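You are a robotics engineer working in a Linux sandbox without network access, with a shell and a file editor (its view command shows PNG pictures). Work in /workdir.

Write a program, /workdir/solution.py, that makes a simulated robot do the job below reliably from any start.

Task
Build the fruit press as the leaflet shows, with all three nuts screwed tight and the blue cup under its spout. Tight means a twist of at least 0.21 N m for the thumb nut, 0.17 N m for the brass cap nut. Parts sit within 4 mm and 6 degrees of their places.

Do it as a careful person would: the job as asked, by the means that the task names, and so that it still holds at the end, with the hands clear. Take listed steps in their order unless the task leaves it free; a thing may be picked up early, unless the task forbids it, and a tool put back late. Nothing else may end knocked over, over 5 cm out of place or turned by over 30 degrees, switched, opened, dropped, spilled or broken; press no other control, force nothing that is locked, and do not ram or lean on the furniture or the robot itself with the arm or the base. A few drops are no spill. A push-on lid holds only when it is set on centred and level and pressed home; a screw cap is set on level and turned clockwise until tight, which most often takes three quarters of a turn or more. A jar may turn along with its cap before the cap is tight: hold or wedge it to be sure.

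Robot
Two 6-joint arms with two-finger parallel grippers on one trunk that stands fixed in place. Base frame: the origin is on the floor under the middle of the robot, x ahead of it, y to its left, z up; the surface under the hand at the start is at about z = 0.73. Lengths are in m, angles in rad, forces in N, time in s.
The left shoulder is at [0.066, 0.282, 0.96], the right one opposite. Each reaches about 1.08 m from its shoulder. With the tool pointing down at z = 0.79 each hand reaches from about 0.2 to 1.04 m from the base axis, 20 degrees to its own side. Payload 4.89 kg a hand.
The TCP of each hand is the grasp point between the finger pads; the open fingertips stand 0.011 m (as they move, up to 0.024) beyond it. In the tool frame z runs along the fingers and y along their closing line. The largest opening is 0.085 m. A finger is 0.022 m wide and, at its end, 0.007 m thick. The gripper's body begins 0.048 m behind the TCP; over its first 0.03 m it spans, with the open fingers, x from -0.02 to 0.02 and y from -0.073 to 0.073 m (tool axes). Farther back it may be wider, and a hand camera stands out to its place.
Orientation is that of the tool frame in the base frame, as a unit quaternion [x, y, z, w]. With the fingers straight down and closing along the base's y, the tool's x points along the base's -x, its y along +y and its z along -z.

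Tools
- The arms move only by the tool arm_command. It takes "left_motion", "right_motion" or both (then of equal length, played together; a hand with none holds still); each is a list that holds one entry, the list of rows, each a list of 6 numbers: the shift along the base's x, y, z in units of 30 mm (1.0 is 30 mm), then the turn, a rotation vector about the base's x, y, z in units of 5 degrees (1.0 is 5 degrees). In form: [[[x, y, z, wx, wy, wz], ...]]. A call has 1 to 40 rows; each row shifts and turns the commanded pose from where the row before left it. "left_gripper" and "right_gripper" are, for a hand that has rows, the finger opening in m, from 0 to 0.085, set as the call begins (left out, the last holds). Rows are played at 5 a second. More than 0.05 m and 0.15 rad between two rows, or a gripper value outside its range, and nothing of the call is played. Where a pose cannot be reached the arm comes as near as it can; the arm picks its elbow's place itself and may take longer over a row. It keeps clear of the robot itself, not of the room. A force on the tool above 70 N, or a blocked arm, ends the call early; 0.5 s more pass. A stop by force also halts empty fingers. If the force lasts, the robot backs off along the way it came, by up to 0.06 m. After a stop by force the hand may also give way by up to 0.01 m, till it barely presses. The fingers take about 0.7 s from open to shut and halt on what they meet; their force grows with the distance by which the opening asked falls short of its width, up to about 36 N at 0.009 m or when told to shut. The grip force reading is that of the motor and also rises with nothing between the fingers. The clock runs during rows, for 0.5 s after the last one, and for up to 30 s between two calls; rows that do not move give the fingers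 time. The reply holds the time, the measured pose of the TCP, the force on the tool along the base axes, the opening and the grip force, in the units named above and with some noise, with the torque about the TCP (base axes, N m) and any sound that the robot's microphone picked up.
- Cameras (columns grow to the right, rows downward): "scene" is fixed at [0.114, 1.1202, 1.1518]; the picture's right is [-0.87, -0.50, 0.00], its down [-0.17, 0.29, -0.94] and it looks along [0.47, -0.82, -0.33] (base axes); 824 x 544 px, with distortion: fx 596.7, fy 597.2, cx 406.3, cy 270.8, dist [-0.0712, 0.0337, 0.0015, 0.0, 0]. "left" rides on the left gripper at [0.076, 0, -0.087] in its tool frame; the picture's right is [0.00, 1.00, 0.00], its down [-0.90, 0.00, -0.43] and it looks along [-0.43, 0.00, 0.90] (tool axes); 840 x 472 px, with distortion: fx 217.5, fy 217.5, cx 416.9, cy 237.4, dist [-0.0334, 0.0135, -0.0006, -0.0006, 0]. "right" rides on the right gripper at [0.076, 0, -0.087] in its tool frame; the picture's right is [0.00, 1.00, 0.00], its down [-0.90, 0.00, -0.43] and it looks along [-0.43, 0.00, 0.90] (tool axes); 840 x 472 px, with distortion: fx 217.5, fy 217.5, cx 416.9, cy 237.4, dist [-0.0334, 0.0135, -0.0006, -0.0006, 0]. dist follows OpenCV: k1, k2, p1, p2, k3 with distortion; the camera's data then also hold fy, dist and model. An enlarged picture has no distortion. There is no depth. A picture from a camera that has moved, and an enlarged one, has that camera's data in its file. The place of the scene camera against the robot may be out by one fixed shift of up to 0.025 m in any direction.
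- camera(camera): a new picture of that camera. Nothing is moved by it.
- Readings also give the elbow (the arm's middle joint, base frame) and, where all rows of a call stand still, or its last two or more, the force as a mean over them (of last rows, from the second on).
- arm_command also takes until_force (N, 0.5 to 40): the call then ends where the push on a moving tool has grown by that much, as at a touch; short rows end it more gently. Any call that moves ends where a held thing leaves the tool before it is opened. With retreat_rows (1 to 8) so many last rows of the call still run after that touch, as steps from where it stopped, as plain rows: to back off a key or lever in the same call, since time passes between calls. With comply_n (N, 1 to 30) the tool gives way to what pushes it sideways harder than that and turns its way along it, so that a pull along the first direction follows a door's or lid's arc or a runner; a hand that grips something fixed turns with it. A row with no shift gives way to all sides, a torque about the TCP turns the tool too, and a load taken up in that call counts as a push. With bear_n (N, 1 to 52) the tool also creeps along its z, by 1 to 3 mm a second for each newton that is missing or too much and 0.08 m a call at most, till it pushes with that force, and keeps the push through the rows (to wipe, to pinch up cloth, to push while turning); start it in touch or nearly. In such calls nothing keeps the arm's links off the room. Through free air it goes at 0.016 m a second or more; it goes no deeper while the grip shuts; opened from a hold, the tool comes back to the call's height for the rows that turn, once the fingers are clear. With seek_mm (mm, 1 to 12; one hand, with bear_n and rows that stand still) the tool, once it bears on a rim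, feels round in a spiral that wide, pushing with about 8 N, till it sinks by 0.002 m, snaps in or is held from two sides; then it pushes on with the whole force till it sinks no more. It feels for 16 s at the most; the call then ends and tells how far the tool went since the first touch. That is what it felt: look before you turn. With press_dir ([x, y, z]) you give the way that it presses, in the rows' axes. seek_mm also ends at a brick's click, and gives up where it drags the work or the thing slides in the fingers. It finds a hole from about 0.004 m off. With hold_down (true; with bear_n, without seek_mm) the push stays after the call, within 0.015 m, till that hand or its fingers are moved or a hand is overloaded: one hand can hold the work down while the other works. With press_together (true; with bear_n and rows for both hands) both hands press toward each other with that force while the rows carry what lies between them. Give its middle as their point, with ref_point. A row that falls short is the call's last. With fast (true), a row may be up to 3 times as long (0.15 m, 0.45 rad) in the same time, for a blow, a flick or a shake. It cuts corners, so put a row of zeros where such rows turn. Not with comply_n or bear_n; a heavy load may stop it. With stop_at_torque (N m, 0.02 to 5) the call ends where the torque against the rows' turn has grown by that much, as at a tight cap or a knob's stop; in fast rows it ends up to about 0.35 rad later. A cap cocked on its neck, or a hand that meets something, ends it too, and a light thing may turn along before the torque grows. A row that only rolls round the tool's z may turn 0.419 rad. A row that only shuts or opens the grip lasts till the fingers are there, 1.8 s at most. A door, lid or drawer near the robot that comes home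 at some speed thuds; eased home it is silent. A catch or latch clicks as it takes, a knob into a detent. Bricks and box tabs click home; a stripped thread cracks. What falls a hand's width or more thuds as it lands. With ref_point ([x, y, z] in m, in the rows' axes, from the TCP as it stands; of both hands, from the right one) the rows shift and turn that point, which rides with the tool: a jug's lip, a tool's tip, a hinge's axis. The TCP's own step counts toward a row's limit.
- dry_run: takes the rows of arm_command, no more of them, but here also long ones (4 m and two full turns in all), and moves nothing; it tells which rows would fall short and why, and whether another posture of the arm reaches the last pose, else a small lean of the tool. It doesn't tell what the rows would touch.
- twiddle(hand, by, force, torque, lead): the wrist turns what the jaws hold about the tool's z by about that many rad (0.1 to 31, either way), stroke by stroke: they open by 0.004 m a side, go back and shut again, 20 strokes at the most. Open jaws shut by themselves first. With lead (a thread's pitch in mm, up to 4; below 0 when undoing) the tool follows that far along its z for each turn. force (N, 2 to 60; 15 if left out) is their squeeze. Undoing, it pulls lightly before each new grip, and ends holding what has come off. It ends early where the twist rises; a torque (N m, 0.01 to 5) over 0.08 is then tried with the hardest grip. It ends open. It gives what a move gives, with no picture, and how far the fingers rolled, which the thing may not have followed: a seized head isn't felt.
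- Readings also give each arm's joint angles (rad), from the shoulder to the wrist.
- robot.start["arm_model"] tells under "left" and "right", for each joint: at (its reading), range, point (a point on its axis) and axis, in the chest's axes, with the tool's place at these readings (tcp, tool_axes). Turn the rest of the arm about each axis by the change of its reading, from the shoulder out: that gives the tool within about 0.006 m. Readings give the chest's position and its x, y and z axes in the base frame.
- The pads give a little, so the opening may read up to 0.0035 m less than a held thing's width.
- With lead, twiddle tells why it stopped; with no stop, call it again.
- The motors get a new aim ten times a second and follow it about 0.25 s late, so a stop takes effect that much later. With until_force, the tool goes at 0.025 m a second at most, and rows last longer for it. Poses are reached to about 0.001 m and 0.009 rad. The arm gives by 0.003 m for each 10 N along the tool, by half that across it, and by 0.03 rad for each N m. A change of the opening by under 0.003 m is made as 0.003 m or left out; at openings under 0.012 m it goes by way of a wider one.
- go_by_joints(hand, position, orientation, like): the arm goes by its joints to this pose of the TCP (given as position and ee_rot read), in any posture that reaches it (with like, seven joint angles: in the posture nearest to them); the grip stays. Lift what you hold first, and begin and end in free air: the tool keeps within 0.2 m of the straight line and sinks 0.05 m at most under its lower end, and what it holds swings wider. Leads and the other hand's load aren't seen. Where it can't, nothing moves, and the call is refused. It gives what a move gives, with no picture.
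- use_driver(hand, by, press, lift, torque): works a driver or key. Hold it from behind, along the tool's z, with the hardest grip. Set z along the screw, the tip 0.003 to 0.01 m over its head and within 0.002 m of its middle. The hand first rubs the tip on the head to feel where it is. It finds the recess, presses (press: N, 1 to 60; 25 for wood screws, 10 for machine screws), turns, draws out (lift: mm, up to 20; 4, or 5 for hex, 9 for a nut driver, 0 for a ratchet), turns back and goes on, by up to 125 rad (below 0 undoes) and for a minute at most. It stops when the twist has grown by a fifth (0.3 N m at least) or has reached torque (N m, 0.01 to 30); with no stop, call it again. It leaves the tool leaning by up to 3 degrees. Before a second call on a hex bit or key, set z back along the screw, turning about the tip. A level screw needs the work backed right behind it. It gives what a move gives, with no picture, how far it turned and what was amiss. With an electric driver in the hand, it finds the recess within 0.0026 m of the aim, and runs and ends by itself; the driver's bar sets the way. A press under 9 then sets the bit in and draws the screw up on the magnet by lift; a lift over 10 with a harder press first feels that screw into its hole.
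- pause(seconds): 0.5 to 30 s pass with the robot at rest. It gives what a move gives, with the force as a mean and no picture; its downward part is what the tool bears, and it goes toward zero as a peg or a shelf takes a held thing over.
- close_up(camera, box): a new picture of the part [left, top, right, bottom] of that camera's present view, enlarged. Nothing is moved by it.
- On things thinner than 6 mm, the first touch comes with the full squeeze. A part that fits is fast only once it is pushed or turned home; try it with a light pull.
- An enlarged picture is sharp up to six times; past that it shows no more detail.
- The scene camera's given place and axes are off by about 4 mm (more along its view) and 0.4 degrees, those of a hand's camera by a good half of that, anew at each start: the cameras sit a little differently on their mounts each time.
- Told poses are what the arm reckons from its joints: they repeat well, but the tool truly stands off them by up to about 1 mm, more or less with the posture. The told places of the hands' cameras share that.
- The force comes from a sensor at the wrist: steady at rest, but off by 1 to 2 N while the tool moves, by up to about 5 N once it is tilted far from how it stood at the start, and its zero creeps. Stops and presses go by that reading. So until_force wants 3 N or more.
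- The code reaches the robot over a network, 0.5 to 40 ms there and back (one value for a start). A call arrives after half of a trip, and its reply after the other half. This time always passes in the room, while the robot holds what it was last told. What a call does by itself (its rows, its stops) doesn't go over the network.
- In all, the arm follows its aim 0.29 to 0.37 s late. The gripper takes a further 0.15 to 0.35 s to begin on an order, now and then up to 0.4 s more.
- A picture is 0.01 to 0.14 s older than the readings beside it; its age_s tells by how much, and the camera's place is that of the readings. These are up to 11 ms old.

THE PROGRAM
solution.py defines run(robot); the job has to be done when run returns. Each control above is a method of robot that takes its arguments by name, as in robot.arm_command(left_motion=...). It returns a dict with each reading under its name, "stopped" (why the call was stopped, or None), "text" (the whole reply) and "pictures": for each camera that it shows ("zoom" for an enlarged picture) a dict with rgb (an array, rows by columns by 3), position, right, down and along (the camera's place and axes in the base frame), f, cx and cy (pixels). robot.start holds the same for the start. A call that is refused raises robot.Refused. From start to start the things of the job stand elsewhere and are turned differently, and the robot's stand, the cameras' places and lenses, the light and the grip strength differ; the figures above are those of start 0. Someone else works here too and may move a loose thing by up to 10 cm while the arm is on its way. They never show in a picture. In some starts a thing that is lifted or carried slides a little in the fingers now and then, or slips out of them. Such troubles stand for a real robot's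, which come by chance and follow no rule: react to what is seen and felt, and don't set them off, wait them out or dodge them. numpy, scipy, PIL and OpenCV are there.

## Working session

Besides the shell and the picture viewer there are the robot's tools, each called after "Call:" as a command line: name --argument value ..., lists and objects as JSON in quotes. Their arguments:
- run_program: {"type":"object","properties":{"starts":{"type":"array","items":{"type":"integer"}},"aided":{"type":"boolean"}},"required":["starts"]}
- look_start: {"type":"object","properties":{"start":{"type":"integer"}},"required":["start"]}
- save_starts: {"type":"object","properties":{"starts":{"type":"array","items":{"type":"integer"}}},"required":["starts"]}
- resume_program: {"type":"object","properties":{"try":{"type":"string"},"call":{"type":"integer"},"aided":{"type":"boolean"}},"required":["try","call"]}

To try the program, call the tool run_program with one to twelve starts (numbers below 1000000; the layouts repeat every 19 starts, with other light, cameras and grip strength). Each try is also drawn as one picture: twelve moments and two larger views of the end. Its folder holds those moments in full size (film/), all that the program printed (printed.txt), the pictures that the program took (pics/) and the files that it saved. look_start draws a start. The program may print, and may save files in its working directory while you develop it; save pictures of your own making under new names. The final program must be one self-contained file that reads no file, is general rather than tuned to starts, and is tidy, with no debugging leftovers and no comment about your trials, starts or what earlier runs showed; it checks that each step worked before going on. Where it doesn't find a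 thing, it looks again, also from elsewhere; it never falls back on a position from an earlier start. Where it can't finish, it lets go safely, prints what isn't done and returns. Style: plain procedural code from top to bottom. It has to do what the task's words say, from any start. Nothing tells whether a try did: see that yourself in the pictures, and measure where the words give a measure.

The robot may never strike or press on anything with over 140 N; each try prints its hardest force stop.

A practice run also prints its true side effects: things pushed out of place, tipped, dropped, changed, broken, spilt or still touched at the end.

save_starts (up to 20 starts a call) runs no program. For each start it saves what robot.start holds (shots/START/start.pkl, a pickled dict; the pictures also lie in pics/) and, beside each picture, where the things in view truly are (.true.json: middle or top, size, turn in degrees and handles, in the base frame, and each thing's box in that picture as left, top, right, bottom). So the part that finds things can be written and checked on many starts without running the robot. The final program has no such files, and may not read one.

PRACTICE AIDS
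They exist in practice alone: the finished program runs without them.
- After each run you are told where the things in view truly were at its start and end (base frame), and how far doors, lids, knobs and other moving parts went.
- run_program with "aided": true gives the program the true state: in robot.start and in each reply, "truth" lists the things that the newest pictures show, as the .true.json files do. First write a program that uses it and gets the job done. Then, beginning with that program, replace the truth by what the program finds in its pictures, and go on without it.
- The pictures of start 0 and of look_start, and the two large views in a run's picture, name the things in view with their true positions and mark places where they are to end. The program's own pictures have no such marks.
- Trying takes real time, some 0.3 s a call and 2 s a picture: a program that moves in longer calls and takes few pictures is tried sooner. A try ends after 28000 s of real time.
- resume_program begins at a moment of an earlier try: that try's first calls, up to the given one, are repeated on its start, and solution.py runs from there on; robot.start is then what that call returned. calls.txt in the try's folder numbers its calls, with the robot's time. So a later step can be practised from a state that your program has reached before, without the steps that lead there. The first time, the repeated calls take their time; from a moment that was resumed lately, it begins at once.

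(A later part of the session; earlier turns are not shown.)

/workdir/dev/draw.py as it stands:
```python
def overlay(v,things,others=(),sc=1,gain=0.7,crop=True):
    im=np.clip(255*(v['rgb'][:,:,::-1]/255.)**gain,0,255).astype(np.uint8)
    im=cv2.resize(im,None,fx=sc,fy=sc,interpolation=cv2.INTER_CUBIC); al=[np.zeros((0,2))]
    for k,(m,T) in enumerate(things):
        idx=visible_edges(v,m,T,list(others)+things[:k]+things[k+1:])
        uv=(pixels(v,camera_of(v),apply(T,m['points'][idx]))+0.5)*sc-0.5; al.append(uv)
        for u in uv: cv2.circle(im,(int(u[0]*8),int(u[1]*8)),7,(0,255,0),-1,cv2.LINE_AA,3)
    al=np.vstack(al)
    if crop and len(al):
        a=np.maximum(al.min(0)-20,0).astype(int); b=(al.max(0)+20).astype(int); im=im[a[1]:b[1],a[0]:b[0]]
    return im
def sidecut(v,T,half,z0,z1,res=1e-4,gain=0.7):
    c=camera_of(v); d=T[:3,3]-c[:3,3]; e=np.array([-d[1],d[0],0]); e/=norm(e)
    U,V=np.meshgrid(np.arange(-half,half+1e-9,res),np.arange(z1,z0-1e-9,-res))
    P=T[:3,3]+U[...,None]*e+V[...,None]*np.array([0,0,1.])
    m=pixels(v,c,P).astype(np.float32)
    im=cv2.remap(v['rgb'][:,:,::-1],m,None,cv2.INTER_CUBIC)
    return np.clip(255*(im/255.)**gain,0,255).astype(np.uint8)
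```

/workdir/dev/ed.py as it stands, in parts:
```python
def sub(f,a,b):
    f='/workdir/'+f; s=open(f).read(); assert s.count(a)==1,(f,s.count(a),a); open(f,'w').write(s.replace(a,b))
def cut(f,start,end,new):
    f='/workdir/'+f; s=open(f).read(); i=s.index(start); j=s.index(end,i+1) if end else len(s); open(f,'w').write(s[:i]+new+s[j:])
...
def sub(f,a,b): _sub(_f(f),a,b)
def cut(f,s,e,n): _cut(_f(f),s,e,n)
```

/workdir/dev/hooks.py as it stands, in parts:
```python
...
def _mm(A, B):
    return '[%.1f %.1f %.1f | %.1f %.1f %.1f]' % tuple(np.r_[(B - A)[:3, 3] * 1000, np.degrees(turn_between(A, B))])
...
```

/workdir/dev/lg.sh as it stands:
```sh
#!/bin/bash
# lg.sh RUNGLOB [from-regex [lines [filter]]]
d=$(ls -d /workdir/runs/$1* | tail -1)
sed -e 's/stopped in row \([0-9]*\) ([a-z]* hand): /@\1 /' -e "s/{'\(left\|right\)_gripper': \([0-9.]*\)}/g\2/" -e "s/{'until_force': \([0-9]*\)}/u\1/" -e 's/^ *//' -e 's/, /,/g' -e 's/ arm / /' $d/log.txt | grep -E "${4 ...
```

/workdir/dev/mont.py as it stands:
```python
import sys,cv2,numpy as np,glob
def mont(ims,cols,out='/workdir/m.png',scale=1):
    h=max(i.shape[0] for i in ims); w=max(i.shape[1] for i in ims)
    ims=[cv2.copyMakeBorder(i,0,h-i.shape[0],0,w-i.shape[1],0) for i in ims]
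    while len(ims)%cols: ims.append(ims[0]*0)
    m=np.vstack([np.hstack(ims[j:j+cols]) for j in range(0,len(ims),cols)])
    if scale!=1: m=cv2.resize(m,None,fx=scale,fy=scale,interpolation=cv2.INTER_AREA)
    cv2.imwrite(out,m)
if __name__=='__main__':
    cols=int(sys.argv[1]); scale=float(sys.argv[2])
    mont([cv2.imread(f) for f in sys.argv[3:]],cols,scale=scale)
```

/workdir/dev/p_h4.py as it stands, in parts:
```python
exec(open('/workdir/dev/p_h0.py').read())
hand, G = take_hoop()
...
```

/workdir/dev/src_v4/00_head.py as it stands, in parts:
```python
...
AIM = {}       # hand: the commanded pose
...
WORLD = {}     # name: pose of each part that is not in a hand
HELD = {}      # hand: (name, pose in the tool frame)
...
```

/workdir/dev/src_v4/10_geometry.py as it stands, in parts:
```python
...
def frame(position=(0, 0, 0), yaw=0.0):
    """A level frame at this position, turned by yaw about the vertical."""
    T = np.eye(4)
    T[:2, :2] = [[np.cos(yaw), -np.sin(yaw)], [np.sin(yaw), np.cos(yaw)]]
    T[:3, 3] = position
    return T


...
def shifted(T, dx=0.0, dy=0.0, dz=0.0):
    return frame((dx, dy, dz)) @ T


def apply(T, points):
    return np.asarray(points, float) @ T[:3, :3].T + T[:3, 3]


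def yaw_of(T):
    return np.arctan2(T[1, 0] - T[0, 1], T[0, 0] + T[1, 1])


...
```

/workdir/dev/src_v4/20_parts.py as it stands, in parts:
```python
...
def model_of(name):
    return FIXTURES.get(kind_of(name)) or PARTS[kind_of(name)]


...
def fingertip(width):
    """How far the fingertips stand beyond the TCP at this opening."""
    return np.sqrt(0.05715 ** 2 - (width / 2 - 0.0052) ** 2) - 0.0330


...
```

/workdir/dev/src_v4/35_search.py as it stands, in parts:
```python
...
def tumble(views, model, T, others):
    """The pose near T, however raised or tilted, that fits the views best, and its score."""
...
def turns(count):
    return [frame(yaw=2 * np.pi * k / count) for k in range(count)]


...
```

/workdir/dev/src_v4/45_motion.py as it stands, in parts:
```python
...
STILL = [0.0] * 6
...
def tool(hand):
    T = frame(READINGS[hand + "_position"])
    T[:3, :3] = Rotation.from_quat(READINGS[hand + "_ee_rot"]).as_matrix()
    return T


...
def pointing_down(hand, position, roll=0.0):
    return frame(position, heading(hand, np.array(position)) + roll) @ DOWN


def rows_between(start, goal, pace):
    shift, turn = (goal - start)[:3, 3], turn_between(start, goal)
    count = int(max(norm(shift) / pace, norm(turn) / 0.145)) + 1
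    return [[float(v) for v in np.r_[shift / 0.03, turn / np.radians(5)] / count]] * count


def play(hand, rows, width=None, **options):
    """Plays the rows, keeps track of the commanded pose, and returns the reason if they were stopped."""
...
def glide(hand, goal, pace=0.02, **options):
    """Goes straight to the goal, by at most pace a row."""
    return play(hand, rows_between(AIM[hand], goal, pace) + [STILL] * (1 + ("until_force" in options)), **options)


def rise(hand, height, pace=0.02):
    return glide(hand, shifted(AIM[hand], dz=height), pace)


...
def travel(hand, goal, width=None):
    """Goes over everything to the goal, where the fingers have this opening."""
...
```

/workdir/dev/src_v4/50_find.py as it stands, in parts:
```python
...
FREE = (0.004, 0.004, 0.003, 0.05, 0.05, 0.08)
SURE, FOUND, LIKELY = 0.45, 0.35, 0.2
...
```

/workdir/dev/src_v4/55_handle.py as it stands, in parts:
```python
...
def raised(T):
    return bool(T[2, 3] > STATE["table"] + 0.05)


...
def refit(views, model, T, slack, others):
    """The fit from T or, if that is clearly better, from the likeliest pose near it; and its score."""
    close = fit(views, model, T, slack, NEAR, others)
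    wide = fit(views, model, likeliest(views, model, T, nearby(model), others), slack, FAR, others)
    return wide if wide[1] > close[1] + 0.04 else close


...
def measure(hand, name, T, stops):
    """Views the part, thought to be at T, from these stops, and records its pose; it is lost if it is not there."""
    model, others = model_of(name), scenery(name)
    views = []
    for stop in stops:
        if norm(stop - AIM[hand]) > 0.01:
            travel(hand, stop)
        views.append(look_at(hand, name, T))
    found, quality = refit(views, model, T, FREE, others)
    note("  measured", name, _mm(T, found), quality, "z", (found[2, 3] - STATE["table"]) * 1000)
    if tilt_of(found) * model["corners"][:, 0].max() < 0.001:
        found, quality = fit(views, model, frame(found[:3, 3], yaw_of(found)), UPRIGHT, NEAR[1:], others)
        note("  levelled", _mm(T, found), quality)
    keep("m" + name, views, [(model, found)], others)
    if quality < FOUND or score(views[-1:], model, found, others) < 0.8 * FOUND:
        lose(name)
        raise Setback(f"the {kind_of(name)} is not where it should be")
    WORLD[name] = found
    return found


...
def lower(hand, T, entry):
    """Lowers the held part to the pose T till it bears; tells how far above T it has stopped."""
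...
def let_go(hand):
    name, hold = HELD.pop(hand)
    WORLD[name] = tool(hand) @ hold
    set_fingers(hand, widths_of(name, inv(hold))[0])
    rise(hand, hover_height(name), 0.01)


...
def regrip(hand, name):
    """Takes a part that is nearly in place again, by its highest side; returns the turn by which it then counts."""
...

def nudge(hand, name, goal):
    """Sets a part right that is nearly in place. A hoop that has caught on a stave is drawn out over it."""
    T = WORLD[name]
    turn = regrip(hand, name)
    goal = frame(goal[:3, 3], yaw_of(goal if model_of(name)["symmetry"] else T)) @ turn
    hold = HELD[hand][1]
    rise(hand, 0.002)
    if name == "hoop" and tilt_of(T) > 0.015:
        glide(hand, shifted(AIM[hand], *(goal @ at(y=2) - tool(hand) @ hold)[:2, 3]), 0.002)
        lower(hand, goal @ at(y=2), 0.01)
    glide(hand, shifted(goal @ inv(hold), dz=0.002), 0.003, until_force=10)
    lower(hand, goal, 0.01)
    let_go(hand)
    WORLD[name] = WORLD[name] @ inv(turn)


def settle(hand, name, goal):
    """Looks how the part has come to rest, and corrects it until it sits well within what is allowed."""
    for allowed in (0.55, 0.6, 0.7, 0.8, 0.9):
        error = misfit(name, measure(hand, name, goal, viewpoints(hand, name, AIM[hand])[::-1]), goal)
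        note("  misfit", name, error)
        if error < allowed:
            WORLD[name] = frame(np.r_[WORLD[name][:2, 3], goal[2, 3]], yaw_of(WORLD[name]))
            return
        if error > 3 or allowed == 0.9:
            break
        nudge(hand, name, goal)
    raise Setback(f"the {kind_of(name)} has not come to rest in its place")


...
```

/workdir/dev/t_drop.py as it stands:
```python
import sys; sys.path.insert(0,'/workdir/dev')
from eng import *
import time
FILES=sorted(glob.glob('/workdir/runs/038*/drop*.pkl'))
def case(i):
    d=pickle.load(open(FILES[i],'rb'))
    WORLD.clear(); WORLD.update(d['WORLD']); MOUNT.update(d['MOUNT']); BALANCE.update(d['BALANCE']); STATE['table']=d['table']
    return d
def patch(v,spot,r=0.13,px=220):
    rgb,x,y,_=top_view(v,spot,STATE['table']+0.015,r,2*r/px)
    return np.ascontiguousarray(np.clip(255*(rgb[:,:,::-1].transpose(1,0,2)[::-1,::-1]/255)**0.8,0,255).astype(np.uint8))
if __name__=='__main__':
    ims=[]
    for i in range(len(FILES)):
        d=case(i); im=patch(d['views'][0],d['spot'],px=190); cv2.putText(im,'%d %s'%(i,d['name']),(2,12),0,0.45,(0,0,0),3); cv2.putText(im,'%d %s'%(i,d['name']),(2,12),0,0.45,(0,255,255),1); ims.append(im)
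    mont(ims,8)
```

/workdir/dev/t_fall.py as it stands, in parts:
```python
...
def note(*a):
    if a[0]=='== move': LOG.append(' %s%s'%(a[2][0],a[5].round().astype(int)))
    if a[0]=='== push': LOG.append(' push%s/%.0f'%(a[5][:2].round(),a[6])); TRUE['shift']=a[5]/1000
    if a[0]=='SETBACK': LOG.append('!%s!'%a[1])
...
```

View /workdir/m.png

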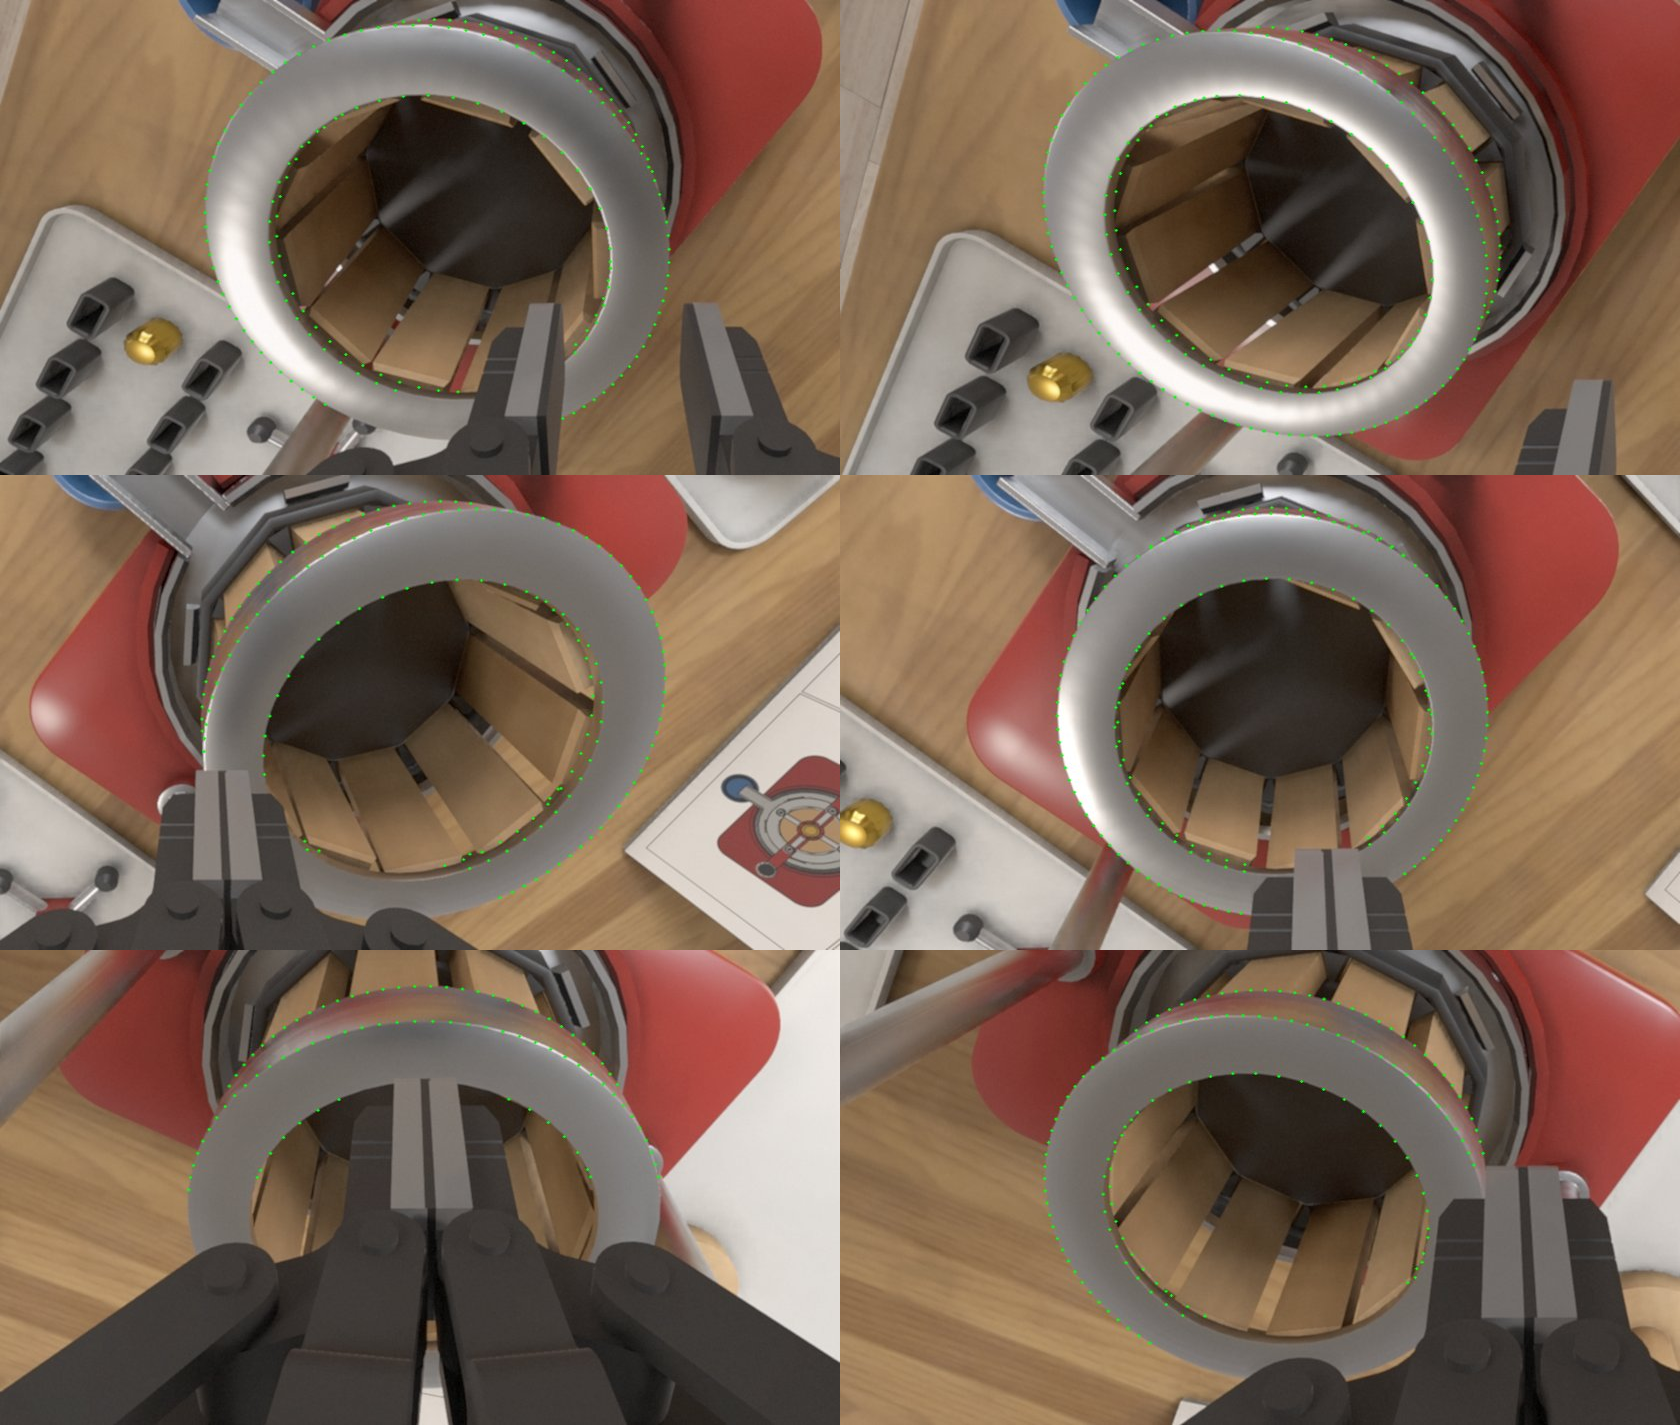

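```bash
cd /workdir; cat dev/ed.py; cat src/50_find.py | sed -n 1,210p
```

```text
def sub(f,a,b):
    f='/workdir/'+f; s=open(f).read(); assert s.count(a)==1,(f,s.count(a),a); open(f,'w').write(s.replace(a,b))
def cut(f,start,end,new):
    f='/workdir/'+f; s=open(f).read(); i=s.index(start); j=s.index(end,i+1) if end else len(s); open(f,'w').write(s[:i]+new+s[j:])
import glob as _g
_sub,_cut=sub,cut
def _f(f): return f if '/' in f else 'src/'+_g.glob('/workdir/src/'+f+'*')[0].split('/')[-1]
def sub(f,a,b): _sub(_f(f),a,b)
def cut(f,s,e,n): _cut(_f(f),s,e,n)


# ---------------------------------------------------------------- finding the parts

ROUGH = (0.006, 0.006, 0, 0, 0, 0.1)
UPRIGHT = (0.004, 0.004, 0.003, 0, 0, 0.08)
FREE = (0.004, 0.004, 0.003, 0.05, 0.05, 0.08)
SURE, FOUND, LIKELY = 0.45, 0.35, 0.2
ASIDES = ((0, 0), (-0.03, 0.09), (-0.03, -0.09))
STATIONS = [(x, y) for x in (0, 0.18, -0.14) for y in (0.3, 0, -0.3, 0.5, -0.5)]


def hand_near(spot):
    return min(HANDS, key=lambda hand: norm(spot - BASE[hand][:2]))


def vacant(name, T):
    """Whether a part at this pose would stand clear of all the known ones; a fallen one may lie under the press."""
    corners = corners_of(name, T)
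    points = (corners + corners.mean(0)) / 2
    low = name in LOST and corners[:, 2].max() < STATE["table"] + 0.05
    heights = height_map(0, name, "leaflet", *[other for other in ("stand", *BUILT) if low and other != "cup"])
    return (heights[cells(points)] > points[:, 2] + 0.003).mean() < 0.3


def sighting(view, name, spot, radius):
    """How convincing the best match for the part in this view is, and its pose."""
    model, others = model_of(name), scenery(name)
    best = (0.0, None)
    foot = STATE["table"] + (0 if name == "stand" else TRAY_TOP)
    for T, value in search(view, model, spot, radius, foot, 3 if model["symmetry"] == 1 else 6):
        if value * 0.85 > best[0] and vacant(name, T):
            T = likeliest([view], model, T, nearby(model), others)
            if model["symmetry"] == 1:
                T = likeliest([view], model, T, turns(180), others)
            T, quality = fit([view], model, T, ROUGH, (0.005, 0.003, 0.0015, 0.001), others)
            shown = len(visible_edges(view, model, T, others)) / (len(visible_edges(view, model, T, ())) + 1e-6)
            if value * quality * shown > best[0] and vacant(name, T):
                best = (value * quality * shown, T)
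    return best


def find(name, spots, seen=()):
    """Looks for a part in the views already taken, then from above one spot after the other."""
    WORLD.pop(name, None)
    best = (0.0, None)
    for k, (view, spot) in enumerate(list(seen) + [(None, spot) for spot in spots]):
        if best[0] > SURE or (best[0] > LIKELY and k >= max(len(seen), 2)):
            break
        try:
            view = view or look_over(hand_near(spot), spot, 0.19, roll=0.6 * (-1) ** k)
        except Setback:
            continue
        best = max(best, sighting(view, name, spot, 0.24), key=lambda match: match[0])
    if best[0] < LIKELY:
        raise Setback(f"the {kind_of(name)} is nowhere to be seen")
    WORLD[name] = best[1]


def credit(views, name, T):
    """How far a pose can be believed: the part has room and support, is mostly in sight and has its own colour."""
    model = model_of(name)
    inside = apply(T, model["points"] - 0.0012 * (model["n1"] + model["n2"]))
    support = height_map(0.004, name, "leaflet")[cells(inside)].max()
    if not (STATE["table"] - 0.003 < corners_of(name, T)[:, 2].min() < support + 0.016 and vacant(name, T)):
        return 0.0
    colours, whole = [0.0], 0
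    for view in views:
        uv = pixels(view, camera_of(view), inside[visible_edges(view, model, T, scenery(name))]).round().astype(int)
        column, row = np.clip(uv, 0, np.subtract(view["rgb"].shape[1::-1], 1)).T
        colours += list(coloured(view["rgb"] * BALANCE[view["hand"]], model["colour"])[row, column])
        whole += outer_edges(model, apply(inv(T), camera_of(view)[:3, 3])).sum()
    return min(1, np.mean(colours) / 0.6) * min(1, len(colours) / whole / 0.7)


def poses_about(name, T):
    """The part's resting poses, turned every way, with its middle where the pose T has it."""
    middle = model_of(name)["points"].mean(0)
    poses = [turn @ rest for rest in rests_of(name) for turn in turns(18 if abs(rest[2, 2]) < 0.99 else 1)]
    return [frame(apply(T, middle) - apply(pose, middle)) @ pose for pose in poses]


def leaders(views, name, fits):
    """(value, pose) of the best three fits that differ, best first."""
    best = []
    for value, T in sorted(((quality * credit(views, name, T), T) for T, quality in fits), key=lambda m: -m[0]):
        if len(best) < 3 and all(norm((T - other)[:3, 2:] * (1, 60)) > 0.5 for _, other in best):
            best.append((value, T))
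    return best


def identify(views, name, places, guesses=()):
    """The leading poses of a part that lies any way up at one of these places (middle, radius, foot)."""
    model, others = model_of(name), scenery(name)
    matches = [match for rest in rests_of(name) for middle, radius, foot in places
               for match in search(views[0], model, middle, radius, STATE["table"] + foot, 10, rest)]
    guesses = list(guesses) + [T for T, _ in sorted(matches, key=lambda match: -match[1])]
    fits = [tumble(views, model, T, others) for T in guesses[:14]]
    fits += [polish(views, model, T, others, [0]) for T in guesses]
    fits += [polish(views, model, pose, others, [0]) for _, T in leaders(views, name, fits)[:2]
             for pose in poses_about(name, T)]
    fits = [polish(views, model, T, others, (0.7, 0.4)) for _, T in leaders(views, name, fits)]
    return leaders(views, name, fits)


def recover(name, near):
    """Finds a part that has fallen or been moved, from high over one spot after the other and then from close by."""
    corners, stand = model_of(name)["corners"], WORLD.get("stand", np.eye(4))[:2, 3]
    size = norm(corners - corners.mean(0), axis=1).max()
    spots = [near + 0.22 * np.array([0.87 * i, j + i % 2 / 2]) for i in range(-2, 3) for j in range(-3, 4)]
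    best = (0.0, None)
    for k, spot in enumerate(sorted(spots, key=lambda spot: norm(spot - near))[:19]):
        if best[0] > (SURE if k < 4 else FOUND):
            break
        if norm(spot - near) > 0.01 and not 0.25 < spot[0] < 0.95:
            continue
        try:
            views = [look_over(hand_near(spot), spot, 0.17, 0.3, aside=aside) for aside in ASIDES]
            feet = [PLATE_TOP / 1000] + [WORLD[other][2, 3] + model_of(other)["level"] - STATE["table"]
                                         for other in ("floor", "hoop") if other in BUILT]
            places = [(spot, 0.15, TRAY_TOP)] + [(stand, 0.12, foot) for foot in feet if norm(spot - stand) < 0.2]
            rough = [T for value, T in identify(views, name, places) if value > LIKELY]
            keep("wide" + name, views, [(model_of(name), T) for T in rough[:1]], scenery(name))
            if not rough:
                continue
            middle = apply(rough[0], corners.mean(0))[:2]
            foot = max(0, apply(rough[0], corners)[:, 2].min() - STATE["table"])
            views = [look_over(hand_near(middle), middle, size + 0.01, 0.1 + size, aside=aside, foot=foot)
                     for aside in ASIDES]
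        except Setback:
            continue
        matches = identify(views, name, [(middle, 0.02, foot)], rough)
        keep("close" + name, views, [(model_of(name), matches[0][1])], scenery(name))
        note("  identified", name, *["%.2f t%.0f" % (q, np.degrees(tilt_of(T))) for q, T in matches[:6]], (middle, foot, rough, views))
        best = max(best, matches[0], key=lambda match: match[0])
    if best[0] < FOUND:
        raise Setback(f"the {kind_of(name)} is nowhere to be seen")
    WORLD[name] = best[1]


def stations():
    return [WORLD["stand"][:2, 3] + offset for offset in STATIONS]


def calibrate(hand, name, spots):
    """Views a level thing from above the spots with the wrist rolled, and fits the camera's mount to it."""
    take_turn(hand)
    model = model_of(name)
    for _ in range(3):
        groups = []
        for spot, roll in spots:
            point = apply(WORLD[name], np.divide(spot, 1000))
            travel(hand, pointing_down(hand, point + (0, 0, 0.06), roll), 0.06)
            groups.append([look(hand, around(point - (0, 0, 0.05), 0.014, 0.05)), look_at(hand, name, WORLD[name])])
        MOUNT[hand] = np.eye(4)
        start = frame(np.r_[WORLD[name][:2, 3], STATE["table"] + TRAY_TOP * (name != "stand")], yaw_of(WORLD[name]))
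        views = sum(groups, [])
        (T,), _ = fit_all(views, [(model, start)], (0.01, 0.01, 0, 0, 0, 0.05), FAR, mount=hand)
        if min(score(group, model, T) for group in groups) > 0.4:
            WORLD[name] = T
            return views
        MOUNT[hand] = np.eye(4)
        find(name, [WORLD[name][:2, 3]])
    raise Setback(f"the {hand} camera could not be calibrated")


def find_stand():
    """Finds the stand, feels its height, calibrates the left camera on it and tells which side has the gap."""
    middle = np.array([0.55, 0.15])
    value, T = max((sighting(LENS[hand], "stand", middle, 0.4) for hand in HANDS), key=lambda match: match[0])
    if value > SURE:
        WORLD["stand"] = T
    else:
        find("stand", [middle + offset for offset in STATIONS])
    take_turn("left")
    across = wrap(yaw_of(WORLD["stand"]) + np.pi / 2, np.pi)
    travel("left", frame(apply(WORLD["stand"], (0, 0, PLATE_TOP / 1000 + 0.045)), across) @ DOWN, 0)
    if not feel_down("left", 0.05):
        raise Setback("the stand's plate was not felt")
    STATE["table"] = tool("left")[2, 3] - fingertip(0) - PLATE_TOP / 1000
    STATE["squeeze"] = 1.22 * READINGS["left_gripper_force"]
    rise("left", 0.02)
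    views = calibrate("left", "stand", [((x, 0, STUD_TOP), roll) for x, roll in (
        (POST_X, -2.3), (POST_X, -0.7), (POST_X, 0.9), (-POST_X, 2.3), (-POST_X, 0))])
    WORLD["stand"] = max((WORLD["stand"] @ frame(yaw=a) for a in (0, np.pi)), key=lambda T: score(views, RING_BACK, T))


def survey():
    """Finds every part, and calibrates the right camera on the staves."""
    for hand in HANDS:
        if tool(hand)[2, 3] < STATE["table"] + 0.25:
            rise(hand, STATE["table"] + 0.3 - tool(hand)[2, 3])
    WORLD.clear()
    find_stand()
    left, middle, right = stations()[:3]
    seen = [(look_over("left", spot, 0.19), spot) for spot in (middle, left)][::-1]
    seen.append((look_over("right", right, 0.19), right))
    for name in ("cup", "floor", "hoop", "pan", "plunger"):
        find(name, stations(), seen)
    behind = max(corners_of(name, WORLD[name])[:, 0].max() for name in WORLD if name != "stand")
    WORLD["leaflet"] = frame((behind + 0.04, left[1], STATE["table"]))
    for name in ("rack", "crossbar"):
        find(name, stations(), seen[::-1])
    calibrate("right", "rack", [((0, 35, 88), -2.2), ((0, 35, 88), 0), ((0, -35, 88), 2.2), ((56, -35, 88), 0.8)])
    rack = WORLD.pop("rack")
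    for k, (x, y) in enumerate(RACK):
        WORLD[f"stave {k}"] = WORLD[f"holder {k}"] = rack @ frame((x / 1000, y / 1000, 0))
    for name in ("crossbar", "handwheel", "cap nut", "thumb nut 0", "thumb nut 1"):
        find(name, stations(), seen[::-1])
    HOME.update((name, T) for name, T in WORLD.items() if name != "leaflet")
```

```bash
cd /workdir; W=190 bash dev/lg.sh 044_start73 'STEP 2' 150 'STEP|SETBACK|==|down|hold|found|ident|measured|misfit|TOUCH|left the|support'
```

```text
STEP 2 after call 85 real 238
== floor left call 85 rolls -0.15 -1.56
measured floor [0.8 -0.3 0.1 | 0.2 0.4 -0.3] 0.39 z 5.06
#92 191s l n=13 u4 [0.4245,0.7087,0.77] F [-0.2,-0.1,-1.0] w 0.0108 0.0 @13 TOUCH
#95 195s l n=35  [0.4562,0.628,0.8199] F [0.5,0.5,-1.6] w 0.0 19.6 @6 the held thing left the tool
SETBACK the floor is not in the fingers any more call 95
identified floor 0.42 t1 0.20 t3 0.17 t1
identified floor 0.18 t39 0.17 t40 0.17 t29
identified floor 0.43 t1 0.19 t3
found again floor [472.58 648.76 734.56] 0.75
== floor left call 138 rolls 0.3 1.58
measured floor [-0.5 -0.1 0.2 | -0.4 0.7 0.2] 0.51 z 4.75
hold [0.8 -0.0 0.6 | 0.2 0.3 -0.1] 0.51 0.51 0.51
support pan [0.4 -0.7 0.0 | 0.0 0.0 0.3] 0.61
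#154 393s l n=9 u10 [0.6067,0.2415,0.839] F [-0.3,0.0,-0.1] w 0.006 23.6 @8 TOUCH
down [0.7 0.1 -0.2 | 0.2 0.0 -0.1]
measured floor [0.8 -0.1 0.2 | 0.2 -0.1 0.1] 0.49 z 74.15
misfit floor 0.2
STEP 3 after call 159 real 516
== stave 9 left call 159 rolls -1.08 -1.55
measured stave 9 [-0.2 -0.5 0.1 | 0.2 -0.2 -0.3] 0.79 z 5.12
hold [0.7 2.0 1.3 | 0.5 -0.0 -0.0] 0.75 0.78 0.78
support floor [0.3 0.4 0.0 | 0.0 0.0 -0.1] 0.42
#175 425s l n=12 u10 [0.4955,0.249,0.8992] F [-0.2,0.2,-1.1] w 0.0088 23.3 @10 TOUCH
down [-0.2 0.5 1.5 | -0.1 -0.0 0.0]
measured stave 9 [-0.5 -0.6 0.9 | 0.0 0.3 0.1] 0.82 z 79.88
misfit stave 9 0.29
STEP 4 after call 180 real 549
== stave 8 left call 180 rolls -0.99 0.89
measured stave 8 [-0.2 -0.6 0.1 | 0.1 -0.2 -0.2] 0.83 z 5.11
hold [-0.8 -1.3 0.2 | -0.1 0.1 -0.0] 0.84 0.8 0.79
support floor [-0.3 -0.3 0.0 | 0.0 0.0 0.5] 0.36
#195 454s l n=12 u10 [0.507,0.2778,0.8998] F [0.5,-0.1,-1.2] w 0.0088 23.9 @10 TOUCH
down [-0.4 0.2 0.5 | 0.3 -0.3 -0.2]
measured stave 8 [-0.7 1.5 1.2 | -0.1 0.3 0.4] 0.83 z 80.17
misfit stave 8 0.52
STEP 5 after call 200 real 581
== stave 4 left call 200 rolls 2.01 -0.86
measured stave 4 [-1.0 -1.1 0.1 | -0.2 0.1 0.2] 0.87 z 5.15
hold [-1.6 3.2 -2.4 | 1.7 1.1 0.0] 0.75 0.83 0.73
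support floor [0.5 0.3 0.0 | 0.0 0.0 -0.4] 0.36
#215 483s l n=12 u10 [0.5043,0.2195,0.9177] F [0.1,0.5,-0.4] w 0.0088 23.8 @5 TOUCH
down [0.6 -0.1 16.8 | -0.1 -0.0 -0.3]
hold [-0.4 0.6 0.4 | 0.2 0.1 -0.0] 0.82 0.81 0.78
support floor [0.0 0.2 0.0 | 0.0 0.0 -0.1] 0.36
#222 490s l n=11 u10 [0.504,0.2195,0.9177] F [0.3,0.2,-0.4] w 0.0088 23.7 @4 TOUCH
down [0.1 0.0 17.2 | -0.3 -0.2 -0.2]
hold [-0.0 -0.2 0.3 | -0.0 -0.0 0.0] 0.85 0.85 0.82
support floor [0.0 -0.2 0.0 | 0.0 0.0 0.2] 0.33
#229 497s l n=12 u10 [0.5035,0.2203,0.9177] F [0.1,0.0,-1.0] w 0.0088 23.6 @4 TOUCH
down [-0.0 0.2 17.4 | -0.4 -0.3 -0.3]
hold [-0.4 0.2 -0.1 | 0.1 0.0 -0.0] 0.87 0.86 0.82
support floor [0.0 0.1 0.0 | 0.0 0.0 0.1] 0.33
#236 503s l n=12 u10 [0.5053,0.2186,0.9178] F [0.2,-0.2,-0.8] w 0.0088 23.8 @3 TOUCH
down [0.3 0.2 17.5 | -0.3 -0.0 -0.4]
hold [0.2 -0.1 -0.0 | -0.1 -0.0 0.0] 0.87 0.87 0.84
support floor [0.0 0.2 0.0 | 0.0 0.0 -0.1] 0.35
#243 510s l n=11 u10 [0.5033,0.2187,0.9175] F [0.0,0.1,-1.0] w 0.0088 23.8 @4 TOUCH
down [-0.1 -0.3 17.2 | -0.3 -0.2 -0.3]
hold [-0.2 0.5 0.0 | 0.1 0.1 -0.0] 0.81 0.81 0.79
support floor [-0.0 -0.0 0.0 | 0.0 0.0 0.0] 0.36
#250 517s l n=11 u10 [0.5048,0.2193,0.9176] F [0.2,0.2,-0.4] w 0.0088 23.6 @4 TOUCH
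down [-0.3 -0.4 17.3 | -0.2 -0.1 -0.3]
SETBACK the stave does not go down to its place call 250
hold [0.8 4.5 -1.8 | 2.0 0.0 -0.0] 0.61 0.68 0.68
#255 529s l n=12 u4 [0.5403,0.0461,0.8281] F [0.0,0.3,-0.6] w 0.0088 23.3 @10 TOUCH
down [0.5 -0.5 -0.3 | 0.5 -0.1 -0.0]
== stave 4 left call 257 rolls 2.02 -0.86
measured stave 4 [-0.5 -0.2 0.6 | -0.6 0.1 0.3] 0.86 z 5.49
hold [-0.8 1.6 0.7 | 0.8 0.5 -0.0] 0.84 0.85 0.8
support floor [-0.1 0.0 0.0 | 0.0 0.0 0.0] 0.35
#272 555s l n=11 u10 [0.5037,0.2199,0.8998] F [-0.6,0.2,-0.6] w 0.0088 23.4 @9 TOUCH
down [-0.2 -0.0 1.2 | -0.1 -0.1 0.1]
measured stave 4 [-0.0 -2.3 0.2 | -0.7 0.3 0.6] 0.82 z 79.19
misfit stave 4 0.32
STEP 6 after call 277 real 699
== stave 7 left call 277 rolls -0.92 0.23
measured stave 7 [-0.4 -0.4 -0.1 | 0.2 -0.3 -0.1] 0.84 z 4.89
hold [-1.6 -0.6 1.4 | -0.1 0.2 0.0] 0.81 0.78 0.78
support floor [0.2 0.1 0.0 | 0.0 0.0 0.7] 0.36
#292 584s l n=12 u10 [0.5337,0.294,0.8993] F [-0.9,1.0,-1.1] w 0.0088 23.8 @9 TOUCH
down [0.0 0.2 1.6 | 0.4 -0.3 -0.0]
measured stave 7 [2.2 2.3 -0.0 | 0.9 -0.5 -0.6] 0.83 z 78.97
misfit stave 7 0.44
STEP 7 after call 297 real 729
== stave 3 left call 297 rolls -1.05 -0.19
measured stave 3 [-0.5 -0.2 0.5 | 0.1 -0.2 -0.3] 0.79 z 5.45
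#306 605s l n=22  [0.5367,0.0545,0.9124] F [-0.3,-0.2,-1.3] w 0.0 19.0 @6 the held thing left the tool
SETBACK the stave is not in the fingers any more call 306
identified stave 3 0.30 t90 0.30 t90 0.00 t90
identified stave 3 0.36 t87 0.34 t94 0.28 t92
identified stave 3 0.19 t90 0.00 t83 0.00 t92
identified stave 3 0.36 t91 0.30 t90 0.30 t91
found again stave 3 [639.94 222.16 785.37] 86.73
SETBACK there is no room to take up the fallen stave call 360
SETBACK there is no room to take up the fallen stave call 362
SETBACK there is no room to take up the fallen stave call 364
SETBACK there is no room to take up the fallen stave call 366
SETBACK there is no room to take up the fallen stave call 368
SETBACK there is no room to take up the fallen stave call 370
SETBACK there is no room to take up the fallen stave call 372
```

```bash
cd /workdir; diff -rq src dev/src_v4; cat > /tmp/e1.py <<'EOF'
import sys; sys.path.insert(0,'/workdir/dev')
from ed import *
sub('55_handle','''    found, quality = refit(views, model, T, FREE, others)
    note("  measured"''','''    found, quality = refit(views, model, T, FREE, others)
    if raised(T) and quality < SURE:
        askew = tumble(views, model, T, others)
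        found, quality = askew if askew[1] > quality + 0.08 else (found, quality)
    note("  measured"''')
cut('55_handle','def nudge(','def settle(','''def nudge(hand, name, goal):
    """Sets a part right that is nearly in place."""
    yaw = yaw_of(goal if model_of(name)["symmetry"] else WORLD[name])
    turn = regrip(hand, name)
    goal = frame(goal[:3, 3], yaw) @ turn
    rise(hand, 0.002)
    glide(hand, shifted(goal @ inv(HELD[hand][1]), dz=0.002), 0.003, until_force=10)
    lower(hand, goal, 0.01)
    let_go(hand)
    WORLD[name] = WORLD[name] @ inv(turn)


def press_down(hand, name, goal):
    """Presses the hoop's highest side down with the shut fingers, drawing it toward its place."""
    T = WORLD[name]
    spot = max((apply(turn, (0.05, 0, 0.02)) for turn in turns(36)), key=lambda spot: apply(T, spot)[2])
    start, end = (pointing_down(hand, apply(pose, spot) + (0, 0, fingertip(0) - 0.0015))
                  for pose in (T, frame(goal[:3, 3], yaw_of(T))))
    travel(hand, shifted(start, dz=0.03), 0)
    glide(hand, shifted(start, dz=0.005), 0.005)
    way = [AIM[hand], start, end, shifted(end, dz=-0.012)]
    play(hand, sum((rows_between(a, b, 0.0015) for a, b in zip(way, way[1:])), []) + [STILL] * 2, until_force=30)
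    note("  pressed", _mm(end, tool(hand)))
    glide(hand, shifted(end, dz=0.05), 0.01)


''')
sub('55_handle','''        if error > 3 or allowed == 0.9:
            break
        nudge(hand, name, goal)''','''        if error > 3 + (name == "hoop") or allowed == 0.9:
            break
        (press_down if name == "hoop" else nudge)(hand, name, goal)''')
EOF
python /tmp/e1.py; ls runs/044_start73/ov | sed -n '/^03[0-9][0-9]/p' | tr '\n' ' '; W=200 bash dev/lg.sh 044_start73 '#303' 70 '#30|ident|found'
```

```text
0301_mstave3_0.jpg 0301_mstave3_1.jpg 0313_widestave3_0.jpg 0313_widestave3_1.jpg 0313_widestave3_2.jpg 0319_closestave3_0.jpg 0319_closestave3_1.jpg 0319_closestave3_2.jpg 0325_widestave3_0.jpg 0325_widestave3_1.jpg 0325_widestave3_2.jpg 0331_closestave3_0.jpg 0331_closestave3_1.jpg 0331_closestave3_2.jpg 0339_widestave3_0.jpg 0339_widestave3_1.jpg 0339_widestave3_2.jpg 0345_closestave3_0.jpg 0345_closestave3_1.jpg 0345_closestave3_2.jpg 0351_widestave3_0.jpg 0351_widestave3_1.jpg 0351_widestave3_2.jpg 0357_closestave3_0.jpg 0357_closestave3_1.jpg 0357_closestave3_2.jpg #303 600s l n=9 u4 [0.5408,-0.0088,0.8259] F [-0.2,0.6,-0.6] w 0.022 0.0 
#304 602s l n=2 g0.0 [0.5408,-0.0088,0.8259] F [0.0,0.1,-0.5] w 0.0088 23.8 
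#305 604s l n=5  [0.5407,-0.0087,0.8559] F [-0.5,0.3,-1.2] w 0.0088 23.7 
#306 605s l n=22  [0.5367,0.0545,0.9124] F [-0.3,-0.2,-1.3] w 0.0 19.0 @6 the held thing left the tool
#307 609s l n=14  [0.5817,0.0537,1.0304] F [-0.2,0.8,-2.0] w 0.0 19.0 
#308 610s l n=2 g0.085 [0.5817,0.0537,1.0304] F [-0.2,1.0,-1.9] w 0.0852 0.0 
identified stave 3 0.30 t90 0.30 t90 0.00 t90
identified stave 3 0.36 t87 0.34 t94 0.28 t92
identified stave 3 0.19 t90 0.00 t83 0.00 t92
identified stave 3 0.36 t91 0.30 t90 0.30 t91
found again stave 3 [639.94 222.16 785.37] 86.73
```

```bash
cd /workdir; python dev/mont.py 2 1.0 runs/044_start73/ov/0313_widestave3_*.jpg runs/044_start73/ov/0319_closestave3_*.jpg; cat dev/t_id.py; cat dev/eng.py
```

```text
from t_drop import *
idx=[int(a) for a in sys.argv[2:]] or range(len(FILES))
if sys.argv[1] in '01' and len(sys.argv)==2: idx=idx[int(sys.argv[1])::2]
for i in idx:
    d=case(i); views=[dict(v,fields={}) for v in d['views']]; t0=time.time(); name=d['name']
    st=WORLD["stand"][:2,3]; res=identify(views,name,[(d["spot"],0.15,TRAY_TOP)]+[(st,0.12,0.07)]*int(norm(d["spot"]-st)<0.2))
    s='%d %s %.0fs '%(i,name,time.time()-t0)
    for q,T in res[:3]: s+=' | %.2f %s t%.0f'%(q,((apply(T,model_of(name)['corners'].mean(0))-np.r_[d['spot'],STATE['table']])*1000).round().astype(int),np.degrees(tilt_of(T)))
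    print(s,flush=True)
    pickle.dump(res,open('/tmp/id%d.pkl'%i,'wb'))
import sys; sys.path.insert(0,'/workdir/dev')
from tools import *
for f in sorted(glob.glob('/workdir/src/[0-8]*.py')): exec(compile(open(f).read(),f,'exec'))
STATE.update(table=0.73,roll=0.0,leftward=2,wary=0.0)
BALANCE.update(left=np.ones(3,"f"),right=np.ones(3,"f"))
MOUNT.update({'left':np.eye(4),'right':np.eye(4)})
def note(*a): print(*a)
def mkview(p,hand=None):
    v=dict(p); T=np.eye(4); T[:3,:3]=Rotation.from_matrix(np.c_[p['right'],p['down'],p['along']]).as_matrix(); T[:3,3]=p['position']
    v['told']=T; v['blurred']={}; v['fields']={}; v['fingers']=[]
    if hand: v['hand']=hand
    return v
exec(open('/workdir/dev/draw.py').read())
def restore(run,k):
    d=pickle.load(open(glob.glob('/workdir/runs/%03d_*'%run)[0]+'/state%02d.pkl'%k,'rb'))
    for n in ('AIM','BASE','LENS','BALANCE','CAMERA','MOUNT','WORLD','HELD','HOME','LOST'): globals()[n].clear(); globals()[n].update(d.get(n,{}))
    BUILT.clear(); BUILT.update(d['BUILT'] if isinstance(d['BUILT'],dict) else {n:'' for n in d['BUILT']}); STATE.update(d['STATE']); return d
def pview(run,n,hand='left',width=85):
    v=mkview(load(glob.glob('/workdir/runs/%03d_*'%run)[0]+'/pics/%03d_zoom.png'%n),hand)
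    v['fingers']=[(hand_shape(width),v['told']@inv(CAMERA[hand]))]; return v
def _mm(A, B):
    return '[%.1f %.1f %.1f | %.1f %.1f %.1f]' % tuple(np.r_[(B - A)[:3, 3] * 1000, np.degrees(turn_between(A, B))])
def rdir(run): return glob.glob('/workdir/runs/%s*'%run)[0]
def restore(run,k):
    d=pickle.load(open(rdir(run)+'/state%s.pkl'%(k if isinstance(k,str) else '%02d'%k),'rb'))
    for n in ('AIM','BASE','LENS','BALANCE','CAMERA','MOUNT','WORLD','HELD','HOME','LOST'): globals()[n].clear(); globals()[n].update(d.get(n,{}))
    BUILT.clear(); BUILT.update(d['BUILT'] if isinstance(d['BUILT'],dict) else {n:'' for n in d['BUILT']}); STATE.update(d['STATE']); return d
def pview(run,n,hand='left',width=85):
    v=mkview(load(rdir(run)+'/pics/%03d_zoom.png'%n),hand)
    v['fingers']=[(hand_shape(width),v['told']@inv(CAMERA[hand]))]; return v
def mm(A,B): return _mm(A,B)
def keep(*a): pass
_N=[0]
import traceback as _tb
def cview(run,n,hand='left',width=85):
    calls=[int(l.split()[0]) for l in open(rdir(run)+'/calls.txt') if 'close_up' in l]
    files=sorted(glob.glob(rdir(run)+'/pics/*_zoom.png'),key=lambda f:int(f.split('/')[-1].split('_')[0]))
    calls=calls[-len(files):] if run[:3] not in ('036',) and len(calls)>len(files) and 'ALL' not in globals() else calls
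    return pview(run,int(files[calls.index(n)].split('/')[-1].split('_')[0]),hand,width)
```

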